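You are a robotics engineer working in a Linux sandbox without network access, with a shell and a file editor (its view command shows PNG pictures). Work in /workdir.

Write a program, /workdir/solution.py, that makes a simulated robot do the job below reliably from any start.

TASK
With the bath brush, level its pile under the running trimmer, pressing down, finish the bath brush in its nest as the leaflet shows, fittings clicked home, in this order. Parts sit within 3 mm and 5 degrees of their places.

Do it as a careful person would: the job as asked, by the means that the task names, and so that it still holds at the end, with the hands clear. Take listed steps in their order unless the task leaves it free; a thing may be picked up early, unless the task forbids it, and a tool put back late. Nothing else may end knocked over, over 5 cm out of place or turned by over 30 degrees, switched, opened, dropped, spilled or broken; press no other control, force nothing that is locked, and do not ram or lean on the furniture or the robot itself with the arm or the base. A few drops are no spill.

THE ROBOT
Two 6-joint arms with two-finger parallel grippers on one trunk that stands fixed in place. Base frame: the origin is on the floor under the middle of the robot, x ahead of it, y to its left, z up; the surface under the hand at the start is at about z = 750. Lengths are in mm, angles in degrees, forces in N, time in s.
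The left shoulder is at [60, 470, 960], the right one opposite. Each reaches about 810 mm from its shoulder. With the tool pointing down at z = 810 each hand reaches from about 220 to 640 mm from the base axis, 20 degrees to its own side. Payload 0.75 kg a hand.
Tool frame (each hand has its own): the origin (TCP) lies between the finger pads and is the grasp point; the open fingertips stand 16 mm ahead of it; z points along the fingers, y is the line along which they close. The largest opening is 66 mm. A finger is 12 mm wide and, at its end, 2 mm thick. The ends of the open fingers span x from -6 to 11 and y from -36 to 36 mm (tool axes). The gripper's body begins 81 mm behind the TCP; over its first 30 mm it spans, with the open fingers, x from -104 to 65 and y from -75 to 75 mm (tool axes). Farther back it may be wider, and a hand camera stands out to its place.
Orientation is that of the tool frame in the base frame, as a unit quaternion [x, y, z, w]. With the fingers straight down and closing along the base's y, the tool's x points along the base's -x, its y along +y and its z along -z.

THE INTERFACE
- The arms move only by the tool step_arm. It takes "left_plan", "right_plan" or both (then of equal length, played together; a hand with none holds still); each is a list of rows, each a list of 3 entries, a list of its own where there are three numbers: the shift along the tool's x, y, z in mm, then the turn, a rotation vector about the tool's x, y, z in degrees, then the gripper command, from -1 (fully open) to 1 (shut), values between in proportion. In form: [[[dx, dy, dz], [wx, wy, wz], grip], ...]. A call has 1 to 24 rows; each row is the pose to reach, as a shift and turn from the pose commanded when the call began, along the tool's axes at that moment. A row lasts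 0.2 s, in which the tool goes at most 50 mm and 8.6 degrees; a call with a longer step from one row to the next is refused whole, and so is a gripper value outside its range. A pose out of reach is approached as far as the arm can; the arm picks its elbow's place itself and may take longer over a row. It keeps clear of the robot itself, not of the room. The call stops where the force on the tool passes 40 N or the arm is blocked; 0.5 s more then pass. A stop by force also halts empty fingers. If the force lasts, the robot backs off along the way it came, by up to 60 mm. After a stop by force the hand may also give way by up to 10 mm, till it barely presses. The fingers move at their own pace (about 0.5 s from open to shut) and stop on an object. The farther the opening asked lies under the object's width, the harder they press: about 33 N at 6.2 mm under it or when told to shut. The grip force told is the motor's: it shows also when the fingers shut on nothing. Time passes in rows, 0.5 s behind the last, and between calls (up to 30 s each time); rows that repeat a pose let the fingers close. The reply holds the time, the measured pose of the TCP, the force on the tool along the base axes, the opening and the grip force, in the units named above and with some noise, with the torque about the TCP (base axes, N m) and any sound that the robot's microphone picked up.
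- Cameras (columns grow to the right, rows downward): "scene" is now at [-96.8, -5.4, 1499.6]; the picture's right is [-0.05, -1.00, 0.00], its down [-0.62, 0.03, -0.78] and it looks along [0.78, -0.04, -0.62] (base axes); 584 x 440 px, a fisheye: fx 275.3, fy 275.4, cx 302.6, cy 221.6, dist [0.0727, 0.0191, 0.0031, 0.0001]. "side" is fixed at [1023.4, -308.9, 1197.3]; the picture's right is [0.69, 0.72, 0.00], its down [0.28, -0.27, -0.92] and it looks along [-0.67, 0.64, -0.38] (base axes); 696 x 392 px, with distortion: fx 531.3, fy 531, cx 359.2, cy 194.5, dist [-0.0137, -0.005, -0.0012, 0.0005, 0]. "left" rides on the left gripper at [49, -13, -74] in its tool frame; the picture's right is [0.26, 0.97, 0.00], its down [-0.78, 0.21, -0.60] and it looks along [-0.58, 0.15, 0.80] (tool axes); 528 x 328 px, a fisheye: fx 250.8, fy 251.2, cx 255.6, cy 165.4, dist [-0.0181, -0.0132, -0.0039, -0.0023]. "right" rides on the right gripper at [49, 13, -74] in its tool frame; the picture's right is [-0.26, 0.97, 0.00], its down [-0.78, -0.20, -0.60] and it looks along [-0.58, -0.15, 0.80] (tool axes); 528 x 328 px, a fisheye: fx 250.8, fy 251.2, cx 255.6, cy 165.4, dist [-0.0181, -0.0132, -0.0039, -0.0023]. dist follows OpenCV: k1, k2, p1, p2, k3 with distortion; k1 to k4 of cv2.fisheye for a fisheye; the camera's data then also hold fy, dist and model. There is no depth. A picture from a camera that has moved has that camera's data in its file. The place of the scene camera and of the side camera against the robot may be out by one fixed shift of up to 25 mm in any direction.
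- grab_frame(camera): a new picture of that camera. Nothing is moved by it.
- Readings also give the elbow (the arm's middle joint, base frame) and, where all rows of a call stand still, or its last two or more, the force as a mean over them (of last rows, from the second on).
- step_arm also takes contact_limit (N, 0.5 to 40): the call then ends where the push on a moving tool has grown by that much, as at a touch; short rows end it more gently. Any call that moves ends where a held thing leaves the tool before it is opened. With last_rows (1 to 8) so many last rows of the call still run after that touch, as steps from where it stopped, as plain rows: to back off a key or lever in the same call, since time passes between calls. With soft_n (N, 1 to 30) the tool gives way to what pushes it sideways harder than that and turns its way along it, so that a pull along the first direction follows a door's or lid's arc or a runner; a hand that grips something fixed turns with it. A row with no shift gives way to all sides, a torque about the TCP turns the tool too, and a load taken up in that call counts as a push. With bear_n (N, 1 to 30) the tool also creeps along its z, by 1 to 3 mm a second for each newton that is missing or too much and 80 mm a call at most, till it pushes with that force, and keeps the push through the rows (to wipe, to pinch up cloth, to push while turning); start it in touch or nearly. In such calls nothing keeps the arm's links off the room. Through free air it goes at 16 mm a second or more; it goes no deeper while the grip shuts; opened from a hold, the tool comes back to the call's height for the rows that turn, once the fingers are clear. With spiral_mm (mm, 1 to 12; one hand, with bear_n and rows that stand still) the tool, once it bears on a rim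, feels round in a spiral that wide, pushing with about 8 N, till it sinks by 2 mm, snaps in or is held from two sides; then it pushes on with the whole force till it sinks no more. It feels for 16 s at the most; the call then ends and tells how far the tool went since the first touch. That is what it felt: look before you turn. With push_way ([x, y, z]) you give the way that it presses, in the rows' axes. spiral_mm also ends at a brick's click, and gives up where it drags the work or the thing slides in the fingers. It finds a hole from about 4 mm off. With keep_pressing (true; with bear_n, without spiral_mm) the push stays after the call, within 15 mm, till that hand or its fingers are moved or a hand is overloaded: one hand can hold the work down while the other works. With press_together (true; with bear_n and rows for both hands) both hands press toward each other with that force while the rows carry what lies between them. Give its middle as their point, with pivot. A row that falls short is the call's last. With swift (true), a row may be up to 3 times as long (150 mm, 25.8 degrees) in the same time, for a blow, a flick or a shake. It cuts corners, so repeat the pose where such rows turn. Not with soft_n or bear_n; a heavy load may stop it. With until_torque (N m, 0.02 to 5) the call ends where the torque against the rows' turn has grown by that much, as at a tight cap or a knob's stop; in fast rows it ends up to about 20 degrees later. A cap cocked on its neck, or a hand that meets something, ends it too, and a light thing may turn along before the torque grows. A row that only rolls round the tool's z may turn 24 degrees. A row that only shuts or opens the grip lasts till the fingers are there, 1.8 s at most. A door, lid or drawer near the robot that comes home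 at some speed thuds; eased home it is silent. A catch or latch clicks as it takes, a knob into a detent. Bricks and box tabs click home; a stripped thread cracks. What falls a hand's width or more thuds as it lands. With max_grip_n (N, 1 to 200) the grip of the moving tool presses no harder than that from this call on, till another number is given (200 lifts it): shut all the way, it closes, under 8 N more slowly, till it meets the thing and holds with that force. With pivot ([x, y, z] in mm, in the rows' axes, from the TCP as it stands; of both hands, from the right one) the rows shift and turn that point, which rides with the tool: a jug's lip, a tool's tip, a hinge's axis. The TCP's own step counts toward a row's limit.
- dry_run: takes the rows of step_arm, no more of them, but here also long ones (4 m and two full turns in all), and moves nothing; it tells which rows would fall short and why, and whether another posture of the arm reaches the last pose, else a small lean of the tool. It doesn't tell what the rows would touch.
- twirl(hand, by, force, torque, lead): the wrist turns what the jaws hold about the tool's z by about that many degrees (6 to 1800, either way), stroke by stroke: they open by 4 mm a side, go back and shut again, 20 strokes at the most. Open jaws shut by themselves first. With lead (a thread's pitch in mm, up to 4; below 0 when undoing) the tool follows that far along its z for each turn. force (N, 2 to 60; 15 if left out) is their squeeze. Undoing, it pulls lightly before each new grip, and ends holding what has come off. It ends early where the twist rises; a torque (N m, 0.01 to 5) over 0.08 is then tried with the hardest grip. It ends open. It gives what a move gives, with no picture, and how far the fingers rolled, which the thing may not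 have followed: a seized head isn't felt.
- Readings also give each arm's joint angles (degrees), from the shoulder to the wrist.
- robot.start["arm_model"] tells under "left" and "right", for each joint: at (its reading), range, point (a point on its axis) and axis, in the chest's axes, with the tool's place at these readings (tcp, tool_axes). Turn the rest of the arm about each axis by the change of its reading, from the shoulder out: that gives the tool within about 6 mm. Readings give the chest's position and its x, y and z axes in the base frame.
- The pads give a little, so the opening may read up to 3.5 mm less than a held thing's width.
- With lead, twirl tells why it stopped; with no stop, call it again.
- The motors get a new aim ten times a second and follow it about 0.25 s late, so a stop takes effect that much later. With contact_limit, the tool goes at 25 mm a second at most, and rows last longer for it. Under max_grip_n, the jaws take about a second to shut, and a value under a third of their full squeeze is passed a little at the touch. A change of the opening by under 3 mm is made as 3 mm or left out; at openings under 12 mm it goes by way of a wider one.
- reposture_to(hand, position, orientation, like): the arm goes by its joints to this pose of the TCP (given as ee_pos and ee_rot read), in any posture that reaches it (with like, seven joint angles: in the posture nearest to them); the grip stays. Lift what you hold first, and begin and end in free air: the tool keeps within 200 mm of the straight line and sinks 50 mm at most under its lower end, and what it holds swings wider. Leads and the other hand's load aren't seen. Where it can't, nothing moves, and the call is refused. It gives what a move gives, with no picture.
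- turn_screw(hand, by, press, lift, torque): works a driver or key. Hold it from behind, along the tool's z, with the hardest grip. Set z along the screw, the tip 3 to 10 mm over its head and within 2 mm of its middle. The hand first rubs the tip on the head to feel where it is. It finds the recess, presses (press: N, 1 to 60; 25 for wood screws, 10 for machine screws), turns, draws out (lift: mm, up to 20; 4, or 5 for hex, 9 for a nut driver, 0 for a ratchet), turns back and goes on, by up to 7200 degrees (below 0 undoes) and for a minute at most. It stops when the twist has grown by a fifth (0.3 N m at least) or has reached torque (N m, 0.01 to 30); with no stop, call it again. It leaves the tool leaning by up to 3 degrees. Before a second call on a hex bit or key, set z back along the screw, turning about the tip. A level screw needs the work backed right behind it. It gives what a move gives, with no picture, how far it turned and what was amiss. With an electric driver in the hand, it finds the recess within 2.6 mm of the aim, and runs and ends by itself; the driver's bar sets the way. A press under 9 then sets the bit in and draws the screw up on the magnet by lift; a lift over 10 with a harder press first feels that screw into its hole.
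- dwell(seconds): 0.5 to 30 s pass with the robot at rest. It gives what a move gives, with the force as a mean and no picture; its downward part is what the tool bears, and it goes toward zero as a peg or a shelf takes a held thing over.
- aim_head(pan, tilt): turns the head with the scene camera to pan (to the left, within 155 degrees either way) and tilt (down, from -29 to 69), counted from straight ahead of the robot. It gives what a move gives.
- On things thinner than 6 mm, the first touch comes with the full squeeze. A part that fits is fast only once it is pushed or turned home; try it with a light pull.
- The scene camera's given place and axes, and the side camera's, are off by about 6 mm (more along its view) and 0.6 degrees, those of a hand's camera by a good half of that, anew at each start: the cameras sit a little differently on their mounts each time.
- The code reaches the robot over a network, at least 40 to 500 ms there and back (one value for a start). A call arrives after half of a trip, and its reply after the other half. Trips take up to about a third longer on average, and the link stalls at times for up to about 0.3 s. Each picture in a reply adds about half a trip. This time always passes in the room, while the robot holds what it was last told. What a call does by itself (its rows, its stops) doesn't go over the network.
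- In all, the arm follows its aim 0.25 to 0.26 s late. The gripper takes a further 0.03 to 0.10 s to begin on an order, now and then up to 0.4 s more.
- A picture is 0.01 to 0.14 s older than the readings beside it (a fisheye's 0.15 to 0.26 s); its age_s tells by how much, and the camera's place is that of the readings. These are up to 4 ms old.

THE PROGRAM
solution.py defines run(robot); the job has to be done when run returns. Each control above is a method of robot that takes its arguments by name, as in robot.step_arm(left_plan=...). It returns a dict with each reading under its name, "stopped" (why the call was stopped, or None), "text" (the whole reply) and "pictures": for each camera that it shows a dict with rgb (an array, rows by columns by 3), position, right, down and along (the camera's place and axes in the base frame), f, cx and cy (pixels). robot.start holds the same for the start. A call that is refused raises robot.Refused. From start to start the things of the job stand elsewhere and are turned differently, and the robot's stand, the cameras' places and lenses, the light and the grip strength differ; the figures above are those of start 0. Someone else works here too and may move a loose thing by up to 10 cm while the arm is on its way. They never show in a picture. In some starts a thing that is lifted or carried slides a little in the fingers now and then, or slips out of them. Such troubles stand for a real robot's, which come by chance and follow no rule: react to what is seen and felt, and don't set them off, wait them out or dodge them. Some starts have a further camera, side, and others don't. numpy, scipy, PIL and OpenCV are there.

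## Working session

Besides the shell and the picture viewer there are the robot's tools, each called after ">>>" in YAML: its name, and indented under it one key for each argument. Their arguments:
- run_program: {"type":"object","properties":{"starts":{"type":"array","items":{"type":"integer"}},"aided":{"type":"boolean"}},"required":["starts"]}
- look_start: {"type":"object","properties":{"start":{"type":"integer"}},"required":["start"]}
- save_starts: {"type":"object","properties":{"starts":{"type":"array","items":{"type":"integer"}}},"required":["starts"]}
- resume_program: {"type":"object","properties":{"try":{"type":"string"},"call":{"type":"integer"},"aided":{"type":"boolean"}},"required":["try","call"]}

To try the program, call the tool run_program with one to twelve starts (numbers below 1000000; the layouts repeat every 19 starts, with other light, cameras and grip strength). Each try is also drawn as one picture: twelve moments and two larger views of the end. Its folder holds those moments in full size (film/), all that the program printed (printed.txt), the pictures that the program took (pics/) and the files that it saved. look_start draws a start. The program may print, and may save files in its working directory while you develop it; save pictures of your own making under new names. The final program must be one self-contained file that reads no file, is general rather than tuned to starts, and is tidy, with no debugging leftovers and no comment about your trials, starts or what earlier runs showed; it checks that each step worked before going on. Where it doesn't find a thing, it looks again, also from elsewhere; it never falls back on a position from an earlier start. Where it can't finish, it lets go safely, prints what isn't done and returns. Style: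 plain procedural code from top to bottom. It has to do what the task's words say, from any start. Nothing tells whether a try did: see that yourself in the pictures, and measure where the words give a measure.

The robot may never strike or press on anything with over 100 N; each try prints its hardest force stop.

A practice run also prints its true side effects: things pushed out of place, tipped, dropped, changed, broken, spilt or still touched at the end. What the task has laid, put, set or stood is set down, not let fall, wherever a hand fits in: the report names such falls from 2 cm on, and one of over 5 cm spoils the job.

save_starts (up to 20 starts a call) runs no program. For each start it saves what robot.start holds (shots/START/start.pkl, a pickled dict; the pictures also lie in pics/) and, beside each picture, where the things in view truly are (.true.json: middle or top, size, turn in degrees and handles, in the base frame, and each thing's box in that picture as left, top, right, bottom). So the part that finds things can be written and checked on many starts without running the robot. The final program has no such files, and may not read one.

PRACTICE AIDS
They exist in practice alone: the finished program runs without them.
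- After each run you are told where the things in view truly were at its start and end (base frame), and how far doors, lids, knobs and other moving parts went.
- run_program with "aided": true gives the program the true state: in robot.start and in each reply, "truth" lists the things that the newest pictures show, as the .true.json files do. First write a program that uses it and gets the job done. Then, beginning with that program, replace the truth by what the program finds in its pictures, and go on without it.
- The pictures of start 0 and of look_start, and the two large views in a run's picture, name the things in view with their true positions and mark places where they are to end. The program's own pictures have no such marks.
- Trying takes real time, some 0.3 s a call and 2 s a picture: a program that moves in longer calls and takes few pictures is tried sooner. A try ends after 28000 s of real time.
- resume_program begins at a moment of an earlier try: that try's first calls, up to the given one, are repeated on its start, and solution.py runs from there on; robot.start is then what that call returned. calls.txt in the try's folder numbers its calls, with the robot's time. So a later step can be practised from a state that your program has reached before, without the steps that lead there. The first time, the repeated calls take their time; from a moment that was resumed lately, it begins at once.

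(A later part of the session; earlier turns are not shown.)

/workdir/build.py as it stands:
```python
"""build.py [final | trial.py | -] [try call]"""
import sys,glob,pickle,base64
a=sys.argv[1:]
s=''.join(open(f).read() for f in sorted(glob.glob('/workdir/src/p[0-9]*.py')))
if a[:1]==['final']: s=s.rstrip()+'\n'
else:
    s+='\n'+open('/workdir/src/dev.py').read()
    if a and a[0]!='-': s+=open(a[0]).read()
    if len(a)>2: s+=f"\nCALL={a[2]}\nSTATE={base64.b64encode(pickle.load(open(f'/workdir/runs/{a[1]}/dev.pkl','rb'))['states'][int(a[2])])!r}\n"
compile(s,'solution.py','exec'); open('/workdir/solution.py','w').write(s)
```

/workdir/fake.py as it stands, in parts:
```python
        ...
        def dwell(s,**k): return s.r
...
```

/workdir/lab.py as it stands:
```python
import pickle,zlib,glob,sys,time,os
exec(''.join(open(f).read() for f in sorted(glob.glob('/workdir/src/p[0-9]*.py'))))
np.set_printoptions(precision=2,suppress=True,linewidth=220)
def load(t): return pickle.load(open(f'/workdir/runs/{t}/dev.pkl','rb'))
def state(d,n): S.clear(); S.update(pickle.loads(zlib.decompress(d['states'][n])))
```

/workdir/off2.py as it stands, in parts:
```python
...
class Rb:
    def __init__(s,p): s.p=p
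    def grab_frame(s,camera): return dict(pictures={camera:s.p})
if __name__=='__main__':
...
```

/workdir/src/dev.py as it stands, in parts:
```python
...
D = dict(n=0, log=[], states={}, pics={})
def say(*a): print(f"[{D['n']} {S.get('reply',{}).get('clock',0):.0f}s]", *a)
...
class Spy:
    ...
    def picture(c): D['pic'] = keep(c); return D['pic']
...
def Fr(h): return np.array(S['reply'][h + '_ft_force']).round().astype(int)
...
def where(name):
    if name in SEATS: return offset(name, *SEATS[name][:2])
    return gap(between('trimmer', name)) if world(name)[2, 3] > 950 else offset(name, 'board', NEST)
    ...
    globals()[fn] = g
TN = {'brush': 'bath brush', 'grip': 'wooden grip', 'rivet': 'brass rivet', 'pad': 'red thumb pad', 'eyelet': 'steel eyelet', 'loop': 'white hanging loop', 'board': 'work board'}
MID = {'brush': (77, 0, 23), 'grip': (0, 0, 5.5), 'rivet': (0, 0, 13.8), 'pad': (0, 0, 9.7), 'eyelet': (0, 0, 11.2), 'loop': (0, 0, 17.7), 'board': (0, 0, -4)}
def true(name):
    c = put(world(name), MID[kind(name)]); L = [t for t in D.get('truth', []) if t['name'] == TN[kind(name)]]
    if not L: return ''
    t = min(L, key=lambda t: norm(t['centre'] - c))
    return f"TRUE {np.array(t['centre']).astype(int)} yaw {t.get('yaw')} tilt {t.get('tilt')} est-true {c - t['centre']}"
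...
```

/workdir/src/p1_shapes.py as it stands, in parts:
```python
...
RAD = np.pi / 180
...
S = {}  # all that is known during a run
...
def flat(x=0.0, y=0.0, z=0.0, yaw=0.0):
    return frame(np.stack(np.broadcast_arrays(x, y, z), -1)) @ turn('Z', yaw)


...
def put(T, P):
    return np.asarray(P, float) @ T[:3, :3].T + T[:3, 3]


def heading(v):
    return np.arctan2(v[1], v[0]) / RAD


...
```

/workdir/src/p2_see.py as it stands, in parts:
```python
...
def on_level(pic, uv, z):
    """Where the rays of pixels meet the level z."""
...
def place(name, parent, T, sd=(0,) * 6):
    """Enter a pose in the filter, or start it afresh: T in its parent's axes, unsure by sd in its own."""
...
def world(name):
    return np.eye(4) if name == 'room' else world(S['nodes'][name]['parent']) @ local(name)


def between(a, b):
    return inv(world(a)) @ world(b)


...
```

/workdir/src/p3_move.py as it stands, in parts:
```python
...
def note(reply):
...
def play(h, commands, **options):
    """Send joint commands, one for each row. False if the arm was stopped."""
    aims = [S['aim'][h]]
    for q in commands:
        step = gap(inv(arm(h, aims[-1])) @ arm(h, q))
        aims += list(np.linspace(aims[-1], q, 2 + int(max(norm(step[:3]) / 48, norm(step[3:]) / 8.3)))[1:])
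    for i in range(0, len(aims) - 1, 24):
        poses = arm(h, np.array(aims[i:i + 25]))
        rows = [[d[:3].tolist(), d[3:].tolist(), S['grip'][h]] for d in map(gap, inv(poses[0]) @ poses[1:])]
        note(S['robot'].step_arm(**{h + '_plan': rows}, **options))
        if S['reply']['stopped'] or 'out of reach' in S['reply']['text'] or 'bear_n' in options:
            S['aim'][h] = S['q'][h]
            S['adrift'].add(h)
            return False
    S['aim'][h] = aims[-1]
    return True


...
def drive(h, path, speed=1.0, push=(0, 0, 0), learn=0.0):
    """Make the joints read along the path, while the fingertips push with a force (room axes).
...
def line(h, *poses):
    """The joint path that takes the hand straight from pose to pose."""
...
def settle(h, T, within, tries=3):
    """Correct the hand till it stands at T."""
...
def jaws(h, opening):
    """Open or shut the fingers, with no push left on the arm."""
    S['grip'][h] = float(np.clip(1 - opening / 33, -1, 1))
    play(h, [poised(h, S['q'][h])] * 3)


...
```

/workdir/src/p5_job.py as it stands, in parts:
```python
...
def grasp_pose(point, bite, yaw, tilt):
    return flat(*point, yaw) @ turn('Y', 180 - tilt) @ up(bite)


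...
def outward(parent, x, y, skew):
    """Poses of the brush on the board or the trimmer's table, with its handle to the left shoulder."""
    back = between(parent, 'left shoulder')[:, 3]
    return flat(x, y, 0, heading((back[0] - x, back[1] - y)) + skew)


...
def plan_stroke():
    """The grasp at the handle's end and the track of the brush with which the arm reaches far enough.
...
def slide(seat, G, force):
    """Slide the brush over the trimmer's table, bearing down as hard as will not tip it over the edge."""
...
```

View /tmp/m.jpg

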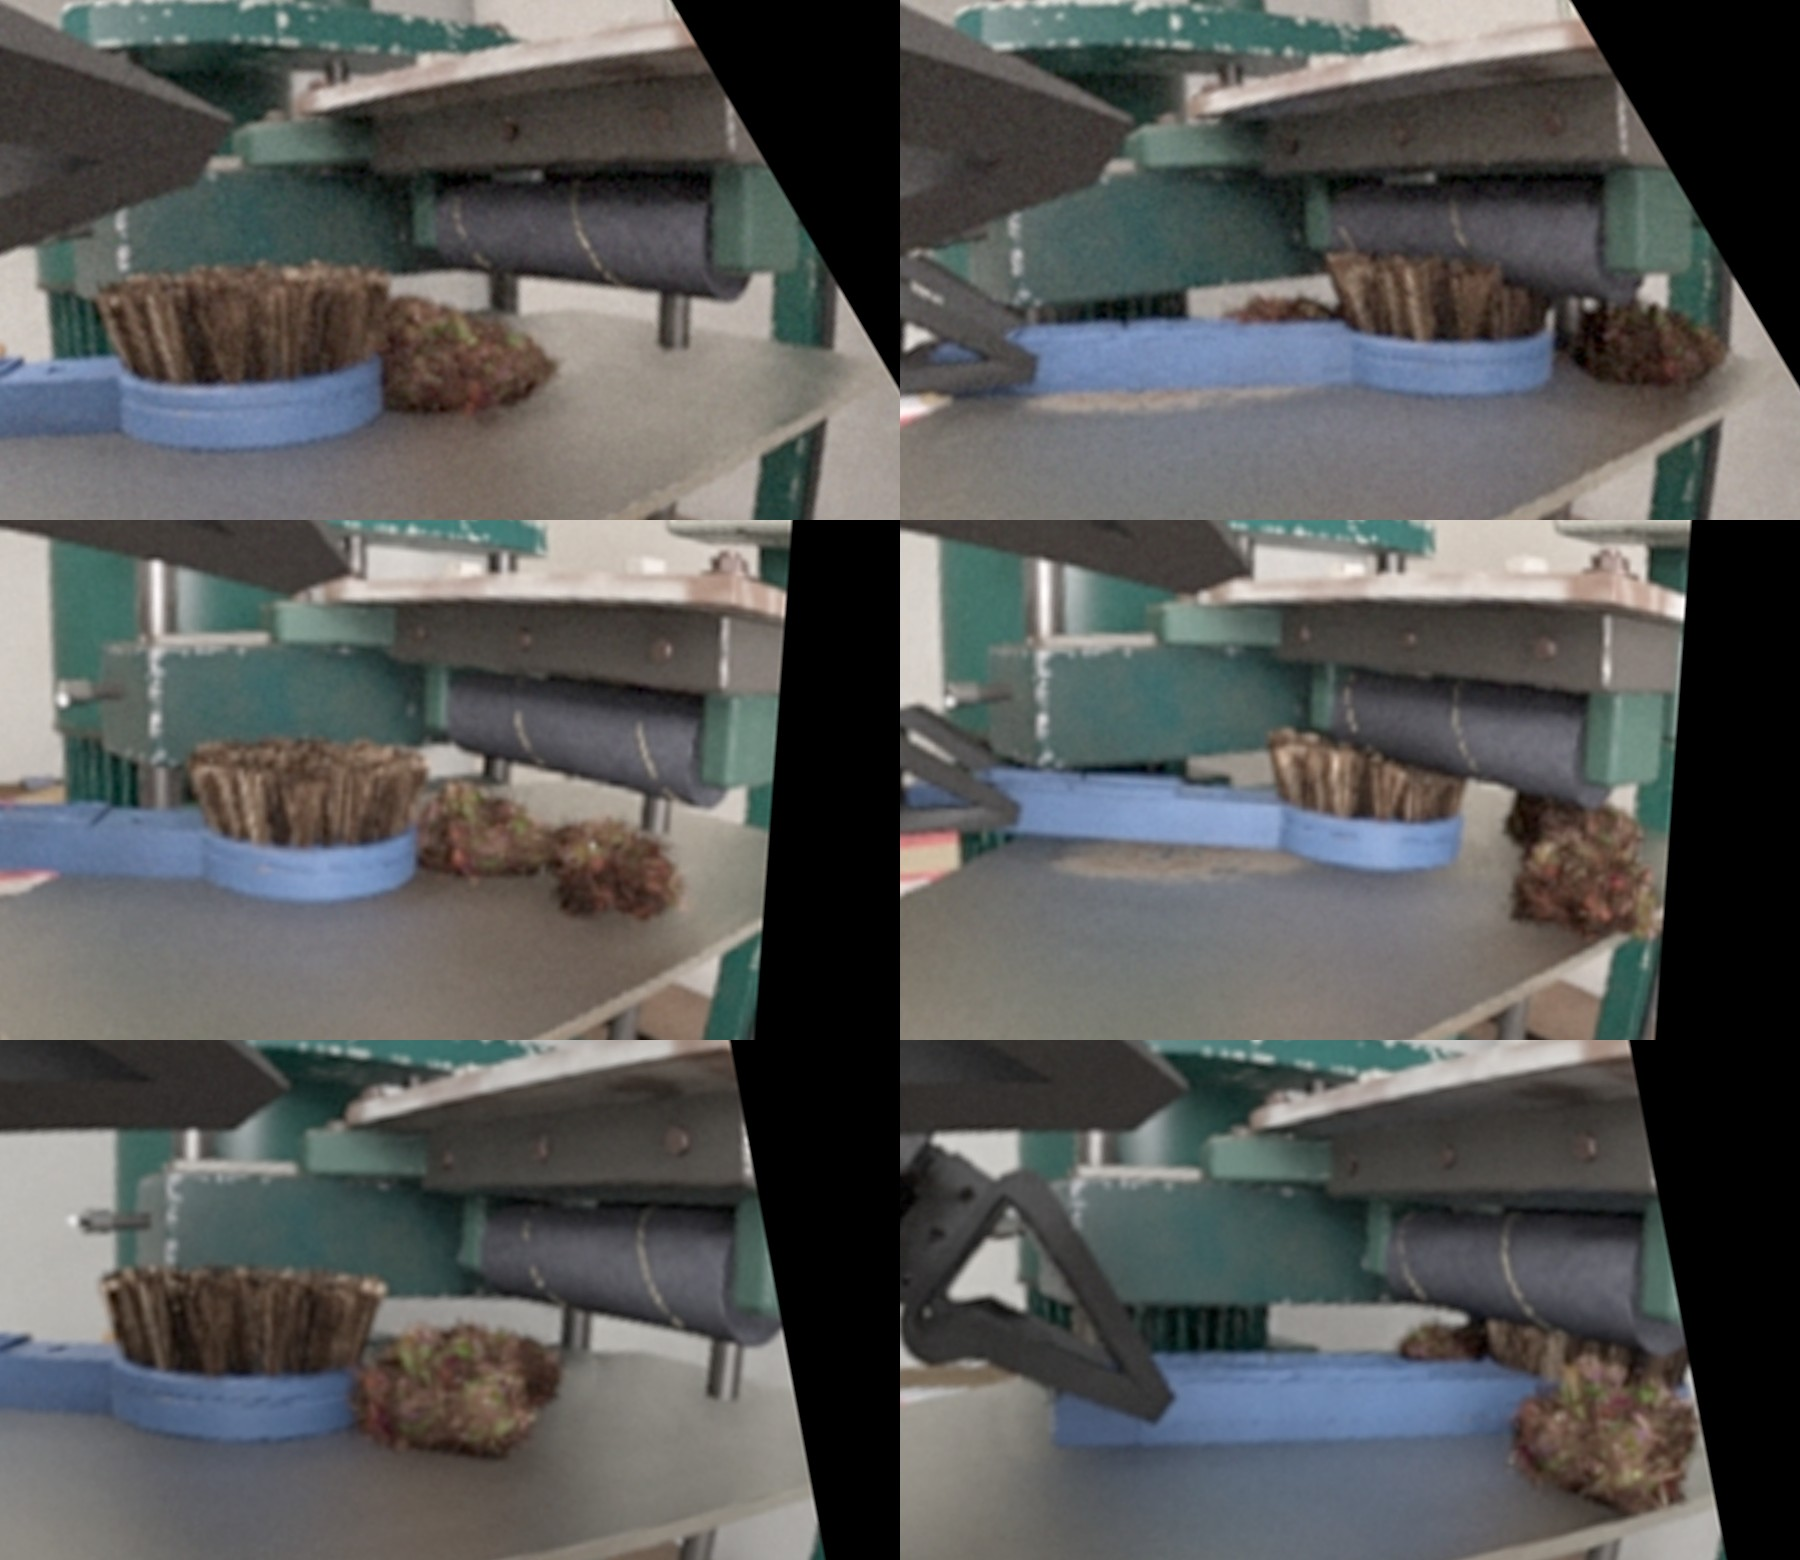

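```bash
cd /workdir && cat off2.py; python - <<'E'
exec(open('lab.py').read())
exec(open('off2.py').read().split('exec(')[0]) if False else None
import json
for run,n,pts in (('020_start2',73,[(505,318),(675,347)]),('020_start5',72,[(497,783-520),(657,830-520)]),('020_start9',68,[(575,1352-1040),(723,1397-1040)])):
    d=load(run); state(d,n); p=dict(d['pics'][n],camera='right camera'); p['dist']=[float(k) for k in p['dist']]
    ang=np.degrees(np.arctan2(p['right'][2],-p['down'][2]))
    M=cv2.getRotationMatrix2D((240,100),ang,3.2); M[:,2]+=np.array([450,260])-(240,100); Mi=cv2.invertAffineTransform(M)
    uv=np.c_[pts,[1,1]]@Mi.T
    print(run,put(inv(world('trimmer')),on_level(p,uv,world('trimmer')[2,3])), between('trimmer','right camera')[:3,3])
    seen=None
    for e in d['log']:
        if e[1] in ('step_arm','grab_frame'):
            tr=e[3].get('truth',[])
            w=[t for t in tr if 'wad' in t['name'] and t['centre'][2]>950]
            dr=[t for t in tr if t['name']=='sanding drum']
            if dr: c=np.array(dr[0]['centre'][:2])
            s=[(tuple((np.array(t['centre'][:2])-c).astype(int).tolist()),t.get('yaw'),t.get('size')) for t in w]
            if w and s!=seen: print('  ',e[0],s); seen=s
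E
```

```text
exec(open('lab.py').read())
from PIL import Image
def over(pic,names,k=2):
    o = outline(pic, names); off, w = edges(pic, o, 2)
    im = cv2.resize(np.ascontiguousarray(pic['rgb']), None, fx=k, fy=k, interpolation=cv2.INTER_CUBIC)
    for i, p in enumerate(o['uv']):
        cv2.circle(im, tuple(np.round(((p + .5) * k - .5) * 8).astype(int)), 7, (0, 255, 0) if abs(off[i]) < 1.3 and w[i] > .3 else (255, 0, 255), -1, cv2.LINE_AA, 3)
    return im
class Rb:
    def __init__(s,p): s.p=p
    def grab_frame(s,camera): return dict(pictures={camera:s.p})
if __name__=='__main__':
  ims=[]
  for t in('011_start0','011_start15'):
    d=load(t)
    for n,k,kw,r in [l for l in d['log'] if l[1]=='grab_frame']:
        h=kw['camera']
        if h=='scene': continue
        state(d,n-1); S['robot']=Rb(d['pics'][n]); pic=picture(h)
        place(h+' camera',h,S['nodes'][h+' camera']['T'],(1.4, 1.4, 3.5, 0.3, 0.3, 0.3))
        F=[h+' finger -',h+' finger +']; sh=fit(pic,F,h)
        print(t,n,h,width(h),np.array(list(sh.values())),S['x'][S['nodes'][h+' camera']['at']],S['x'][S['nodes'][F[0]]['at']][1].round(2),S['x'][S['nodes'][F[1]]['at']][1].round(2))
        if n in(8,10): ims.append(over(pic,F,1.5))
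  Image.fromarray(np.vstack([np.hstack(ims[:2]),np.hstack(ims[2:4])])).save('/tmp/o1.png')
020_start2 [[ 81.85 125.58  -0.78]
 [ 83.21  10.    -0.19]] [-234.99 -198.11   65.79]Traceback (most recent call last):
  File "<stdin>", line 17, in <module>
NameError: name 'c' is not defined
```

```bash
cd /workdir && python - <<'E'
exec(open('lab.py').read())
for run,n,pts in (('020_start2',73,[(505,318),(675,347)]),('020_start5',72,[(497,783-520),(657,830-520)]),('020_start9',68,[(575,1352-1040),(723,1397-1040)])):
    d=load(run); state(d,n); p=dict(d['pics'][n],camera='right camera'); p['dist']=[float(k) for k in p['dist']]
    ang=np.degrees(np.arctan2(p['right'][2],-p['down'][2]))
    M=cv2.getRotationMatrix2D((240,100),ang,3.2); M[:,2]+=np.array([450,260])-(240,100); Mi=cv2.invertAffineTransform(M)
    uv=np.c_[pts,[1,1]]@Mi.T
    print(run,put(inv(world('trimmer')),on_level(p,uv,world('trimmer')[2,3])).round().tolist(), between('trimmer','right camera')[:3,3])
    seen=None
    c=next(np.array(t['centre'][:2]) for e in d['log'] if e[1]!='drive' for t in e[3].get('truth',[]) if t['name']=='sanding drum')
    for e in d['log']:
        if e[1] in ('step_arm','grab_frame'):
            tr=e[3].get('truth',[])
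            w=[t for t in tr if 'wad' in t['name'] and t['centre'][2]>950]
            b=[t for t in tr if t['name']=='bath brush']
            s=[(tuple((np.array(t['centre'][:2])-c).astype(int).tolist()),t.get('yaw'),t.get('size')) for t in w]
            if w and s!=seen: print('  ',e[0],s, b and (np.array(b[0]['centre'][:2])-c-77*np.array([np.cos(b[0]['yaw']*RAD),np.sin(b[0]['yaw']*RAD)])).round()); seen=s
E
python - <<'E'
import json,glob
for f in sorted(glob.glob('/workdir/shots/*/pics/*.true.json'))[:400]:
    j=json.load(open(f)); L=j if isinstance(j,list) else j.get('things',j)
    w=[t for t in L if 'wad' in t['name'] and t.get('centre',t.get('middle',[0,0,0]))[2]>950]
    if len(w)==2: print(f,w); break
E
```

```text
020_start2 [[82.0, 126.0, -1.0], [83.0, 10.0, -0.0]] [-234.99 -198.11   65.79]
   51 [((-143, 35), None, None)] [-215.   69.]
   57 [((-71, 0), None, None), ((-39, 72), None, None)] [-131.   25.]
   59 [((-70, 0), None, None), ((-39, 72), None, None)] [-130.   24.]
   60 [((-69, -1), None, None), ((-39, 72), None, None)] [-129.   24.]
   61 [((-68, -1), None, None), ((-39, 72), None, None)] [-129.   24.]
   71 [((-68, -1), None, None)] [-129.   24.]
   74 [((-39, 72), None, None), ((9, -33), None, None)] [-55. -21.]
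   76 [((-39, 72), None, None), ((11, -33), None, None)] [-52. -16.]
   77 [((-39, 72), None, None)] [-32. -24.]
   81 [((-39, 73), None, None)] [-9.  7.]
   82 [((-38, 75), None, None)] [-9.  9.]
   86 [((-39, 78), None, None)] [-20.  10.]
   87 [((-40, 78), None, None)] [-56. -30.]
   96 [((52, -44), None, None)] [-162.   38.]
   99 [((-40, 78), None, None)] [-162.   38.]
020_start5 [[82.0, 127.0, 0.0], [78.0, 4.0, -1.0]] [-259.12 -217.29   93.17]
   51 [((-121, 46), None, None)] [-200.   61.]
   57 [((-47, 16), None, None)] [-107.   44.]
   59 [((-46, 16), None, None)] [-107.   43.]
   71 [((-30, -43), None, None), ((-46, 16), None, None)] [-108.   42.]
   73 [((-12, -50), None, None)] [-56.   7.]
   75 [((-8, -56), None, None)] [-31.  10.]
   76 [((-15, -75), None, None)] [-14.   7.]
020_start9 [[90.0, 115.0, 1.0], [81.0, -0.0, 0.0]] [-201.19 -219.53   58.45]
   48 [((-149, 28), None, None)] [-216.   66.]
   53 [((-81, -15), None, None), ((-37, 31), None, None)] [-131.   30.]
   55 [((-80, -16), None, None), ((-37, 31), None, None)] [-130.   28.]
   61 [((-80, -16), None, None)] [-131.   28.]
   66 [((-80, -16), None, None), ((-37, 31), None, None)] [-130.   28.]
   69 [((-30, -66), None, None), ((-12, 37), None, None)] [-57.  -4.]
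   70 [((-30, -66), None, None), ((-11, 41), None, None)] [-58.   2.]
   71 [((-26, -72), None, None), ((-1, 45), None, None)] [-36.  -6.]
   72 [((-25, -73), None, None), ((9, 56), None, None)] [-10.  -3.]
   73 [((-25, -73), None, None), ((11, 59), None, None)] [ 6. -3.]
   74 [((-25, -73), None, None), ((13, 61), None, None)] [21. -1.]
   75 [((-25, -73), None, None), ((14, 61), None, None)] [32. -5.]
   79 [((-25, -73), None, None), ((11, 70), None, None)] [23.  9.]
   80 [((-25, -73), None, None), ((10, 70), None, None)] [7. 1.]
   85 [((-25, -73), None, None)] [-132.   27.]
   92 [((10, 70), None, None)] [-132.   27.]
```

```bash
cd /workdir
cat > x5.py <<'E'
def head():
    tr=D['truth']; b=[t for t in tr if t['name']=='bath brush']
    dr=[t for t in tr if t['name']=='sanding drum']
    if dr: D['c']=np.array(dr[0]['centre'][:2])
    if not b or 'c' not in D: return ''
    b=b[0]; return (np.array(b['centre'][:2])-D['c']-77*np.array([np.cos(b['yaw']*RAD),np.sin(b['yaw']*RAD)])), b['centre'][2], b['yaw'], b['tilt'], [tuple((t['centre'][:2]-D['c']).astype(int).tolist()) for t in tr if 'wad' in t['name'] and t['centre'][2]>950]
def trial(robot):
    G, track = plan_stroke()
    for i,x in enumerate(np.arange(-44, 30, 6)):
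        ok=slide(outward('trimmer', float(x), -14., 0), G, 5)
        say('HEAD', x, head(), 'ff', S['reply']['left_finger_force'], S['reply']['left_moment'], 'q-cmd', (S['q']['left']-S['aim']['left']).round(2).tolist())
        if i%2: picture('right')
        if not ok: break
E
python build.py x5.py 020_start2 76
```

```text
(no output)
```

>>> resume_program:
  try: "020_start2"
  call: 76
  aided: true

```text
start 2: the program ran to its end; ended at 142 s after 15 calls; force stops 1, the hardest at 40 N; side effects: bath brush is still touched; picture: runs/021_start2/film.png
truly, at the start (base frame, mm): bath brush middle [417.0, 127.0, 789.0], turned -91.0 degrees; work board middle [363.0, 40.0, 762.0], turned -91.0 degrees; wooden grip middle [304.0, -104.0, 771.0], turned -91.0 degrees; brass rivet middle [375.0, -55.0, 780.0], turned -91.0 degrees; brass rivet middle [374.0, -105.0, 780.0], turned -91.0 degrees; brass rivet middle [373.0, -155.0, 780.0], turned -91.0 degrees; red thumb pad middle [430.0, -57.0, 776.0], turned -91.0 degrees; steel eyelet middle [429.0, -106.0, 777.0], turned -91.0 degrees; white hanging loop middle [428.0, -157.0, 784.0], turned -91.0 degrees; rough brush middle [596.0, 181.0, 911.0], turned 60.0 degrees; rough brush middle [594.0, 180.0, 865.0], turned 10.0 degrees; rough brush middle [592.0, 179.0, 819.0], turned -40.0 degrees; rough brush middle [575.0, 57.0, 773.0], turned 8.0 degrees; rough brush middle [589.0, 178.0, 773.0], turned -90.0 degrees; fibre wad middle [543.0, -63.0, 754.0]; fibre wad middle [581.0, -22.0, 755.0]
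truly, at the end (base frame, mm): bath brush middle [812.0, 75.0, 1013.0], turned 149.0 degrees; work board middle [363.0, 40.0, 762.0], turned -91.0 degrees; wooden grip middle [304.0, -104.0, 771.0], turned -91.0 degrees; brass rivet middle [375.0, -55.0, 780.0], turned -91.0 degrees; brass rivet middle [374.0, -105.0, 780.0], turned -91.0 degrees; brass rivet middle [373.0, -155.0, 780.0], turned -91.0 degrees; red thumb pad middle [430.0, -57.0, 776.0], turned -91.0 degrees; steel eyelet middle [429.0, -106.0, 777.0], turned -91.0 degrees; white hanging loop middle [428.0, -157.0, 784.0], turned -91.0 degrees; clamp screw middle [722.0, 213.0, 1052.0], turned to 180.0 degrees (shut 0.0, open 180.0); dark fibre wad middle [846.0, 129.0, 1000.0]; rough brush middle [596.0, 181.0, 911.0], turned 60.0 degrees; rough brush middle [594.0, 180.0, 865.0], turned 10.0 degrees; trimmer head middle [893.0, 151.0, 1062.0], slid to -0.0 (shut -6.0, open 10.0); sanding drum middle [885.0, 57.0, 1044.0], turned to 430598.3 degrees (shut 0.0, open 360.0); rough brush middle [592.0, 179.0, 819.0], turned -40.0 degrees
truly, parts that move: clamp screw turns from 0 (shut) to 180 (open) degrees: 180 at the start, 180 to 180 on the way, 180 at the end; trimmer head slides from -6 (shut) to 10 (open) mm: -0 at the start, -0 to -0 on the way, -0 at the end; sanding drum turns from 0 (shut) to 360 (open) degrees: 363523 at the start, 363523 to 430598 on the way, 430598 at the end
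```

```bash
cd /workdir && grep -v '^ *$' runs/021_start2/printed.txt | grep -v '> slide' | cut -c1-200 | tail -40
```

```text
[76 122s] > plan_stroke 189.0 78 [-14.  -14.  -14.   -9.    1.8  14. ] 153.0
[77 124s] drive l [ 677  125 1002] miss [-0.1  0.1 -1.7] F [-8  6  4] w 33.4 q [29 35 78 -1 -9  1] push [ 1.3 -0.6 -4.9]
[77 124s] HEAD -44 (array([-43.7, -20.3]), 1013.0, 151.0, 0, [(-39, 72), (19, -36)]) ff 30.9 [-0.03, -0.08, -0.02] q-cmd [0.09, 0.12, 0.79, -0.58, -0.3, 0.46]
[78 126s] drive l [ 683  125 1002] miss [-0.1  0.4 -1.8] F [-4  2  4] w 33.4 q [29 36 76 -3 -8  2] push [ 1.3 -0.1 -5. ]
[78 126s] HEAD -38 (array([-38.7, -20.3]), 1013.0, 151.0, 0, [(-39, 72)]) ff 31.0 [0.21, 0.12, -0.01] q-cmd [0.71, 0.08, 0.71, -2.41, -0.03, 1.8]
[80 128s] drive l [ 689  124 1002] miss [ 0.2 -0.2 -1.6] F [-10   4   4] w 33.4 q [29 37 74 -2 -7  1] push [ 1.3 -0.2 -5. ]
[80 128s] HEAD -32 (array([-32.7, -20.3]), 1013.0, 151.0, 0, [(-39, 72)]) ff 31.4 [-0.09, -0.05, -0.06] q-cmd [0.73, 0.18, 0.52, -1.18, 0.05, 1.18]
[81 130s] drive l [ 694  124 1002] miss [-0.6  0.6 -1.7] F [-9  5  4] w 33.4 q [28 38 73 -2 -6  2] push [ 1.3 -0.  -5. ]
[81 130s] HEAD -26 (array([-26.7, -20.3]), 1013.0, 151.0, 0, [(-39, 72)]) ff 31.0 [-0.11, -0.02, -0.06] q-cmd [0.82, -0.01, 0.87, -1.51, -0.03, 1.52]
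[83 132s] drive l [ 701  125 1002] miss [ 0.5  2.1 -1.9] F [-10   4   4] w 33.4 q [28 39 71 -1 -6  1] push [ 1.4 -0.2 -5. ]
[83 132s] HEAD -20 (array([-19.7, -18.3]), 1013.0, 151.0, 0, [(-39, 72)]) ff 31.3 [-0.11, -0.17, -0.01] q-cmd [0.57, 0.07, 0.83, -0.74, -0.11, 0.73]
[84 133s] drive l [ 705  123 1002] miss [-0.8 -0.  -1.8] F [-9  7  3] w 33.4 q [28 40 69 -3 -5  2] push [ 1.2 -0.6 -5. ]
[84 133s] HEAD -14 (array([-15.7, -21.3]), 1013.0, 151.0, 0, [(-39, 72)]) ff 30.4 [-0.02, -0.16, -0.02] q-cmd [0.02, 0.02, 0.83, -2.15, 0.04, 2.1]
[86 135s] drive l [ 711  122 1002] miss [-0.3 -0.2 -2.1] F [-10   5   2] w 33.4 q [28 41 66 -5 -3  4] push [ 1.4 -0.1 -5. ]
[86 135s] HEAD -8 (array([ -8.7, -21.3]), 1013.0, 151.0, 0, [(-39, 72)]) ff 30.8 [-0.09, -0.05, -0.08] q-cmd [0.81, 0.17, 0.58, -4.39, 0.22, 4.3]
[87 138s] drive l [ 718  124 1001] miss [ 0.2  1.9 -3.3] F [-10   7   3] w 33.8 q [27 43 64 -6 -2  6] push [ 1.4 -0.  -5. ]
[87 138s] HEAD -2 (array([ -8.3, -19.5]), 1013.0, 150.0, 0, [(-39, 72)]) ff 31.1 [-0.1, -0.12, -0.09] q-cmd [0.67, 0.13, 0.73, -5.6, 0.34, 5.55]
[89 140s] drive l [ 723  121 1001] miss [-0.5 -0.6 -3.3] F [-8  6  4] w 33.8 q [27 44 62 -6 -1  6] push [ 1.2 -0.5 -5. ]
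[89 140s] HEAD 4 (array([ -3.3, -21.5]), 1013.0, 150.0, 0, [(-39, 72)]) ff 31.0 [0.15, 0.1, 0.0] q-cmd [0.11, 0.28, 0.62, -5.47, 0.14, 5.49]
[90 140s]    TEXT stopped in row 5 (left hand): the force on the tool passed its limit at 40 N (the readings are from after the stop); the commanded pose is now the measured one
[90 142s] drive l [ 725  121 1000] miss [-3.9  0.2 -4.4] F [ 0  1 -1] w 33.8 q [27 44 61 -5 -1  5] push [ 1.4  0.1 -5. ]
[90 142s] HEAD 10 (array([ -7. , -21.7]), 1013.0, 149.0, 0, [(-39, 72)]) ff 30.9 [-0.02, -0.05, 0.0] q-cmd [0.0, 0.0, 0.0, 0.0, 0.0, 0.0]
```

```bash
cd /workdir && cat > trk.py <<'E'
exec(open('lab.py').read())
run,a,b=sys.argv[1],int(sys.argv[2]),int(sys.argv[3])
d=load(run)
c=next(np.array(t['centre'][:2]) for e in d['log'] if e[1]!='drive' for t in e[3].get('truth',[]) if t['name']=='sanding drum')
for e in d['log']:
    if e[1]=='step_arm' and a<=e[0]<=b:
        r=e[3]; B=[t for t in r.get('truth',[]) if t['name']=='bath brush']
        if not B: continue
        B=B[0]; hd=np.array(B['centre'][:2])-c-77*np.array([np.cos(B['yaw']*RAD),np.sin(B['yaw']*RAD)])
        print(e[0],r['clock'],'head',hd.round(),B['centre'][2],B['yaw'],B['tilt'],'tcp',(np.array(r['left_ee_pos'])-[*c,990]).round(),'d',norm(np.array(r['left_ee_pos'][:2])-c-hd).round(1),'F',r['left_ft_force'],r['left_width'],r['left_finger_force'],r['left_joint angles'][3:6])
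E
python trk.py 020_start5 68 90; python trk.py 020_start2 72 83;  python trk.py 020_start9 68 78; ls runs | tr '\n' ' '
```

```text
68 105.8 head [-108.   41.] 1013.0 150.0 0 tcp [-294.  131.   22.] d 206.8 F [0.8, 0.2, 3.9] 55.6 0.1 [85.9, -6.7, -16.1]
69 107.1 head [-108.   42.] 1013.0 150.0 0 tcp [-295.  130.   22.] d 206.5 F [-2.2, 2.9, 0.7] 33.5 30.2 [86.0, -6.8, -16.4]
71 112.3 head [-108.   42.] 1013.0 150.0 0 tcp [-294.  130.   22.] d 206.3 F [-0.2, 2.2, 0.0] 33.5 30.0 [85.9, -6.7, -16.3]
73 118.0 head [-56.   7.] 1015.0 150.0 1 tcp [-243.   96.   26.] d 207.1 F [-11.3, 8.0, -0.2] 33.5 29.9 [64.4, -7.2, -7.8]
74 119.6 head [-52.  15.] 1014.0 151.0 0 tcp [-239.  103.   23.] d 207.0 F [-7.2, 6.1, 0.7] 33.5 30.3 [64.2, -5.6, -7.2]
75 122.8 head [-31.  10.] 1013.0 151.0 0 tcp [-217.   98.   22.] d 206.3 F [-11.6, 8.7, 2.7] 33.5 30.2 [54.4, -4.7, -2.4]
76 126.7 head [-14.   7.] 1013.0 148.0 0 tcp [-190.  101.   20.] d 200.0 F [-14.2, 8.1, 2.2] 34.0 30.0 [41.0, -0.5, 4.8]
77 130.2 head [-5. 17.] 1013.0 149.0 0 tcp [-174.  104.   18.] d 190.1 F [-17.1, 7.6, 2.3] 33.8 29.8 [29.1, 2.1, 10.7]
78 131.7 head [-5. 31.] 1013.0 150.0 0 tcp [-168.  111.   17.] d 181.7 F [15.6, -8.1, 0.9] 34.2 29.5 [26.7, 0.9, 11.6]
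79 133.5 head [ 0. 65.] 1015.0 151.0 1 tcp [-158.  137.   18.] d 173.9 F [-3.9, 0.5, -5.3] 34.4 30.3 [28.3, -0.1, 11.3]
80 135.5 head [-27.  31.] 1018.0 149.0 3 tcp [-172.  105.   26.] d 163.0 F [-21.2, 9.7, -2.3] 34.4 30.1 [26.9, 0.5, 12.0]
83 137.7 head [-13.  61.] 1015.0 151.0 1 tcp [-161.  128.   22.] d 162.9 F [22.5, -10.4, -2.0] 34.4 30.1 [27.6, -2.1, 11.4]
84 140.4 head [-47.   2.] 1015.0 147.0 1 tcp [-191.   79.   21.] d 162.6 F [20.3, -12.3, -2.2] 34.4 29.8 [31.8, -2.2, 9.6]
85 143.6 head [-41.  39.] 1015.0 149.0 1 tcp [-188.  111.   21.] d 163.4 F [20.1, -9.1, -1.3] 34.2 29.8 [42.3, 2.4, 4.4]
86 147.3 head [-78.  15.] 1020.0 149.0 4 tcp [-225.   87.   30.] d 163.8 F [16.6, -7.8, -2.2] 34.0 30.3 [55.0, 1.4, -2.6]
87 150.3 head [-93.  31.] 1025.0 150.0 6 tcp [-243.  100.   37.] d 165.1 F [13.3, -8.7, -0.8] 33.8 30.1 [64.9, -3.3, -8.2]
88 152.4 head [-91.  32.] 1027.0 150.0 7 tcp [-242.  101.   40.] d 165.8 F [-3.4, 2.6, -2.0] 33.8 29.9 [64.6, -5.9, -8.0]
89 157.8 head [-148.   64.] 1029.0 151.0 8 tcp [-299.  131.   44.] d 165.6 F [8.9, -6.4, -1.5] 33.8 29.5 [87.0, -4.9, -18.4]
72 112.7 head [-129.   24.] 1013.0 151.0 0 tcp [-307.  121.   13.] d 203.3 F [0.4, 0.5, -0.5] 33.4 31.0 [106.1, -2.3, -22.2]
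74 118.8 head [-55. -21.] 1016.0 151.0 2 tcp [-232.   77.   20.] d 203.1 F [-8.9, 6.2, 0.4] 33.4 31.7 [81.6, -2.3, -12.0]
75 119.9 head [-54. -21.] 1016.0 151.0 2 tcp [-232.   77.   20.] d 203.1 F [-9.3, 5.4, -0.3] 33.4 30.5 [81.3, -2.3, -11.9]
76 121.7 head [-52. -16.] 1013.0 151.0 0 tcp [-229.   82.   14.] d 203.0 F [-2.0, 0.5, 3.9] 33.4 30.9 [81.3, -2.3, -10.9]
77 124.4 head [-32. -24.] 1013.0 150.0 0 tcp [-207.   77.   14.] d 202.4 F [-9.9, 4.4, 3.8] 33.4 31.1 [73.8, -4.9, -7.2]
78 127.3 head [-14. -28.] 1013.0 147.0 0 tcp [-182.   78.   13.] d 198.3 F [-7.9, 3.2, 3.8] 33.8 31.1 [65.4, -1.7, -3.0]
79 129.7 head [-10. -13.] 1013.0 147.0 0 tcp [-165.   84.   10.] d 183.0 F [-11.1, 5.7, 2.6] 35.0 31.0 [60.3, -4.5, -0.7]
80 131.0 head [-11.  -6.] 1013.0 147.0 1 tcp [-163.   89.    9.] d 178.4 F [0.2, 0.5, -0.3] 35.0 31.1 [59.9, -4.7, -0.2]
81 132.7 head [-9.  7.] 1014.0 148.0 1 tcp [-154.   97.   13.] d 171.1 F [-2.9, 1.5, -0.5] 35.0 31.6 [57.7, -2.0, 1.7]
82 134.5 head [-9.  9.] 1014.0 148.0 0 tcp [-150.   95.   12.] d 165.2 F [3.9, -2.2, -0.4] 34.6 31.3 [55.3, 1.5, 2.6]
69 109.3 head [-57.  -4.] 1015.0 157.0 1 tcp [-218.   69.   27.] d 176.8 F [-8.7, 3.2, -2.4] 33.8 33.4 [87.4, 0.2, 17.9]
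70 110.8 head [-58.   2.] 1013.0 157.0 0 tcp [-219.   75.   24.] d 176.5 F [8.1, -6.2, 2.7] 33.8 33.0 [87.6, 0.5, 18.8]
71 114.8 head [-36.  -6.] 1013.0 160.0 0 tcp [-200.   58.   24.] d 176.3 F [-8.0, 5.0, -0.5] 33.8 32.9 [80.6, -10.3, 21.5]
72 118.0 head [-10.  -3.] 1013.0 164.0 0 tcp [-179.   49.   23.] d 176.6 F [-5.3, 3.3, 2.4] 33.8 32.8 [72.5, -19.4, 25.9]
73 121.0 head [ 6. -3.] 1013.0 168.0 0 tcp [-165.   37.   23.] d 176.4 F [-10.5, 6.2, 1.8] 33.8 32.7 [65.1, -24.1, 30.8]
74 123.9 head [21. -1.] 1013.0 172.0 0 tcp [-152.   28.   22.] d 176.1 F [-11.1, 6.9, -0.2] 33.8 32.8 [56.8, -27.5, 36.3]
75 127.0 head [32. -5.] 1013.0 175.0 0 tcp [-143.   14.   22.] d 176.0 F [-11.0, 7.7, 0.4] 33.8 33.2 [47.3, -28.9, 42.3]
76 128.7 head [32. -5.] 1013.0 175.0 0 tcp [-143.   15.   22.] d 176.0 F [-5.3, 0.6, 0.3] 33.8 32.6 [47.2, -29.7, 42.6]
002_start1 003_start0 004_start9 005_start9 006_start9 007_start9 008_start9 009_start9 010_start0 011_start0 011_start15 012_start0 013_start0 014_start0 015_start0 016_start10 016_start11 016_start12 016_start13 016_start15 016_start17 016_start2 016_start3 016_start4 016_start5 016_start6 016_start8 017_start10 017_start100 017_start101 017_start102 017_start103 017_start104 017_start105 017_start106 017_start107 017_start108 017_start109 017_start4 018_start9 019_start9 020_start0 020_start2 020_start5 020_start9 021_start2 
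```

```bash
cd /workdir && cat > side.py <<'E'
import pickle,cv2,sys,numpy as np
from PIL import Image
run=sys.argv[1]; cx,cy,k=map(float,sys.argv[2:5]); d=pickle.load(open(f'runs/{run}/dev.pkl','rb')); ims=[]
for n in map(int,sys.argv[5:]):
    p=d['pics'][n]; im=np.array(p['rgb'])
    ang=np.degrees(np.arctan2(p['right'][2],-p['down'][2]))
    M=cv2.getRotationMatrix2D((cx,cy),ang,k); M[:,2]+=np.array([700,150])-(cx,cy)
    ims.append(cv2.warpAffine(im,M,(1400,300),flags=cv2.INTER_CUBIC))
im=np.vstack(ims); im=(255*(im/255.)**0.7).astype(np.uint8)
Image.fromarray(im).save('/tmp/m.jpg',quality=90)
E
python side.py 021_start2 222 125 4.5 82 85 88
```

```text
(no output)
```

View /tmp/m.jpg

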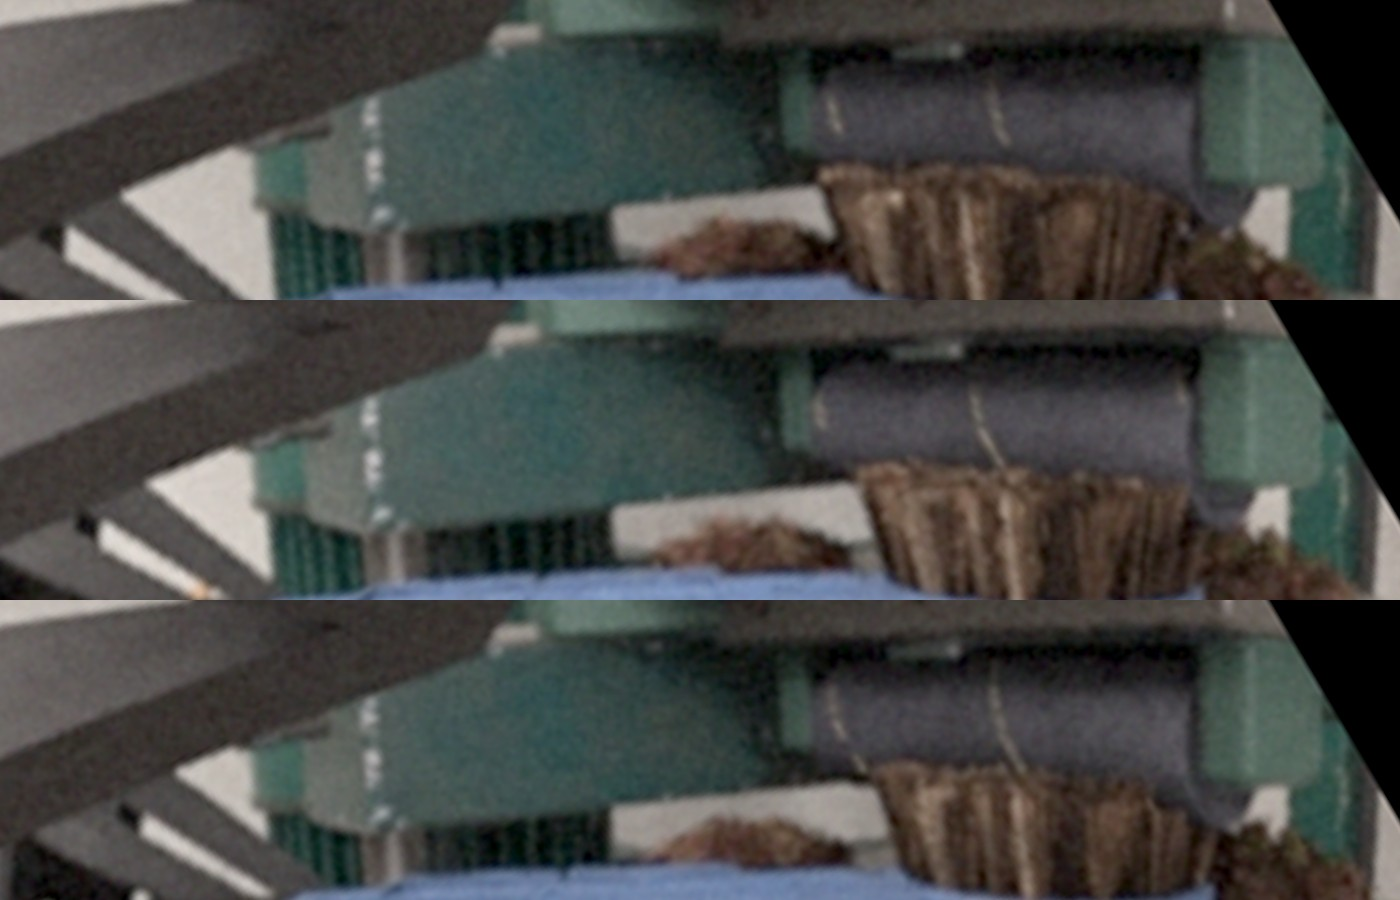

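```bash
cd /workdir && python - <<'E'
s=open('x5.py').read().split('def trial')[0]
open('hd.py','w').write(s)
open('x5.py','w').write(s+'''def trial(robot):
    for i in range(5):
        note(robot.dwell(seconds=1)); say('HEAD', head(), Fr('left'), S['reply']['left_moment'])
    jaws('left', 44)
    for i in range(4):
        note(robot.dwell(seconds=0.5)); say('HEAD', head(), Fr('left'), S['reply']['left_moment'])
    picture('right')
''')
E
python build.py x5.py 021_start2 86
```

```text
(no output)
```

>>> resume_program:
  try: "021_start2"
  call: 86
  aided: true

```text
start 2: the program ran to its end; ended at 151 s after 11 calls; force stops 0; side effects: none; picture: runs/022_start2/film.png
truly, at the start (base frame, mm): bath brush middle [417.0, 127.0, 789.0], turned -91.0 degrees; work board middle [363.0, 40.0, 762.0], turned -91.0 degrees; wooden grip middle [304.0, -104.0, 771.0], turned -91.0 degrees; brass rivet middle [375.0, -55.0, 780.0], turned -91.0 degrees; brass rivet middle [374.0, -105.0, 780.0], turned -91.0 degrees; brass rivet middle [373.0, -155.0, 780.0], turned -91.0 degrees; red thumb pad middle [430.0, -57.0, 776.0], turned -91.0 degrees; steel eyelet middle [429.0, -106.0, 777.0], turned -91.0 degrees; white hanging loop middle [428.0, -157.0, 784.0], turned -91.0 degrees; rough brush middle [596.0, 181.0, 911.0], turned 60.0 degrees; rough brush middle [594.0, 180.0, 865.0], turned 10.0 degrees; rough brush middle [592.0, 179.0, 819.0], turned -40.0 degrees; rough brush middle [575.0, 57.0, 773.0], turned 8.0 degrees; rough brush middle [589.0, 178.0, 773.0], turned -90.0 degrees; fibre wad middle [543.0, -63.0, 754.0]; fibre wad middle [581.0, -22.0, 755.0]
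truly, at the end (base frame, mm): bath brush middle [810.0, 74.0, 1013.0], turned 151.0 degrees; work board middle [363.0, 40.0, 762.0], turned -91.0 degrees; wooden grip middle [304.0, -104.0, 771.0], turned -91.0 degrees; brass rivet middle [375.0, -55.0, 780.0], turned -91.0 degrees; brass rivet middle [374.0, -105.0, 780.0], turned -91.0 degrees; brass rivet middle [373.0, -155.0, 780.0], turned -91.0 degrees; red thumb pad middle [430.0, -57.0, 776.0], turned -91.0 degrees; steel eyelet middle [429.0, -106.0, 777.0], turned -91.0 degrees; white hanging loop middle [428.0, -157.0, 784.0], turned -91.0 degrees; clamp screw middle [722.0, 213.0, 1052.0], turned to 180.0 degrees (shut 0.0, open 180.0); dark fibre wad middle [846.0, 129.0, 1000.0]; rough brush middle [596.0, 181.0, 911.0], turned 60.0 degrees; rough brush middle [594.0, 180.0, 865.0], turned 10.0 degrees; trimmer head middle [893.0, 151.0, 1062.0], slid to -0.0 (shut -6.0, open 10.0); sanding drum middle [885.0, 57.0, 1044.0], turned to 454819.3 degrees (shut 0.0, open 360.0); rough brush middle [592.0, 179.0, 819.0], turned -40.0 degrees
truly, parts that move: clamp screw turns from 0 (shut) to 180 (open) degrees: 180 at the start, 180 to 180 on the way, 180 at the end; sanding drum turns from 0 (shut) to 360 (open) degrees: 371702 at the start, 371702 to 454819 on the way, 454819 at the end; trimmer head slides from -6 (shut) to 10 (open) mm: -0 at the start, -0 to -0 on the way, -0 at the end
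```

```bash
cd /workdir && grep -v '^ *$' runs/022_start2/printed.txt | grep -v '> slide' | cut -c1-200 | tail -40
```

```text
[87 137s] HEAD (array([ -8.7, -20.3]), 1013.0, 151.0, 0, [(-39, 72)]) [-10   4   3] [-0.07, -0.04, -0.04]
[88 139s] HEAD (array([ -8.7, -20.3]), 1013.0, 151.0, 0, [(-39, 72)]) [-9  4  4] [-0.1, -0.05, -0.07]
[89 141s] HEAD (array([ -8.7, -20.3]), 1013.0, 151.0, 0, [(-39, 72)]) [-8  4  4] [-0.08, -0.05, -0.07]
[90 142s] HEAD (array([ -7.7, -20.3]), 1013.0, 151.0, 0, [(-39, 72)]) [-6  3  4] [-0.02, -0.01, -0.06]
[91 144s] HEAD (array([ -7.7, -20.3]), 1013.0, 151.0, 0, [(-39, 72)]) [-7  3  3] [-0.06, -0.04, -0.06]
[92 145s] jaws (44,) {} 44.5 0.0 moved [1.6 2.4 0.4]
[93 146s] HEAD (array([ -7.7, -20.3]), 1013.0, 151.0, 0, [(-39, 72)]) [ 3 -3 -2] [0.1, 0.13, 0.0]
[94 148s] HEAD (array([ -7.7, -20.3]), 1013.0, 151.0, 0, [(-39, 72)]) [ 3 -4 -2] [0.07, 0.09, -0.01]
[95 149s] HEAD (array([ -7.7, -20.3]), 1013.0, 151.0, 0, [(-39, 72)]) [ 3 -2 -2] [0.13, 0.1, 0.01]
[96 150s] HEAD (array([ -7.7, -20.3]), 1013.0, 151.0, 0, [(-39, 72)]) [ 3 -2 -1] [0.08, 0.13, 0.01]
```

```bash
cd /workdir && (cat hd.py; cat <<'E'
def trial(robot):
    note(robot.dwell(seconds=0.5))
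    T = between('trimmer','brush'); place('brush','trimmer',flat(*T[:2,3],0,heading(T[:,0])),(1,1,.1,.1,.1,1))
    G = grasp_pose((180, 0, 9), 0, 180, 60)
    drive('left', line('left', world('brush')@G), 0.3, learn=.4); settle('left', world('brush')@G, 1.5)
    jaws('left', 0); place('brush','left',between('left','brush'),(1,)*6)
    for i,x in enumerate(np.arange(-2, 42, 6)):
        ok=slide(outward('trimmer', float(x), -10.+i*3, 0), G, 5)
        say('HEAD', x, head(), 'ff', S['reply']['left_finger_force'], S['reply']['left_moment'], where('brush')[:3])
        if i%2: picture('right')
        if not ok: break
    picture('left')
E
) > x5.py; python build.py x5.py 022_start2 94
```

```text
(no output)
```

>>> resume_program:
  try: "022_start2"
  call: 94
  aided: true

```text
start 2: the program ran to its end; ended at 158 s after 6 calls; force stops 3, the hardest at 40 N; side effects: bath brush is still touched; trimmer clamp is still touched; picture: runs/023_start2/film.png
truly, at the start (base frame, mm): bath brush middle [417.0, 127.0, 789.0], turned -91.0 degrees; work board middle [363.0, 40.0, 762.0], turned -91.0 degrees; wooden grip middle [304.0, -104.0, 771.0], turned -91.0 degrees; brass rivet middle [375.0, -55.0, 780.0], turned -91.0 degrees; brass rivet middle [374.0, -105.0, 780.0], turned -91.0 degrees; brass rivet middle [373.0, -155.0, 780.0], turned -91.0 degrees; red thumb pad middle [430.0, -57.0, 776.0], turned -91.0 degrees; steel eyelet middle [429.0, -106.0, 777.0], turned -91.0 degrees; white hanging loop middle [428.0, -157.0, 784.0], turned -91.0 degrees; rough brush middle [596.0, 181.0, 911.0], turned 60.0 degrees; rough brush middle [594.0, 180.0, 865.0], turned 10.0 degrees; rough brush middle [592.0, 179.0, 819.0],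 turned -40.0 degrees; rough brush middle [575.0, 57.0, 773.0], turned 8.0 degrees; rough brush middle [589.0, 178.0, 773.0], turned -90.0 degrees; fibre wad middle [543.0, -63.0, 754.0]; fibre wad middle [581.0, -22.0, 755.0]
truly, at the end (base frame, mm): bath brush middle [808.0, 77.0, 1013.0], turned 151.0 degrees; work board middle [363.0, 40.0, 762.0], turned -91.0 degrees; wooden grip middle [304.0, -104.0, 771.0], turned -91.0 degrees; brass rivet middle [375.0, -55.0, 780.0], turned -91.0 degrees; brass rivet middle [374.0, -105.0, 780.0], turned -91.0 degrees; brass rivet middle [373.0, -155.0, 780.0], turned -91.0 degrees; red thumb pad middle [430.0, -57.0, 776.0], turned -91.0 degrees; steel eyelet middle [429.0, -106.0, 777.0], turned -91.0 degrees; white hanging loop middle [428.0, -157.0, 784.0], turned -91.0 degrees; clamp screw middle [722.0, 213.0, 1052.0], turned to 180.0 degrees (shut 0.0, open 180.0); dark fibre wad middle [846.0, 129.0, 1000.0]; rough brush middle [596.0, 181.0, 911.0], turned 60.0 degrees; rough brush middle [594.0, 180.0, 865.0], turned 10.0 degrees; trimmer head middle [893.0, 151.0, 1062.0], slid to -0.0 (shut -6.0, open 10.0); sanding drum middle [885.0, 57.0, 1044.0], turned to 475641.7 degrees (shut 0.0, open 360.0); rough brush middle [592.0, 179.0, 819.0], turned -40.0 degrees
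truly, parts that move: clamp screw turns from 0 (shut) to 180 (open) degrees: 180 at the start, 180 to 180 on the way, 180 at the end; trimmer head slides from -6 (shut) to 10 (open) mm: -0 at the start, -0 to -0 on the way, -0 at the end; sanding drum turns from 0 (shut) to 360 (open) degrees: 411331 at the start, 411331 to 475642 on the way, 475642 at the end
```

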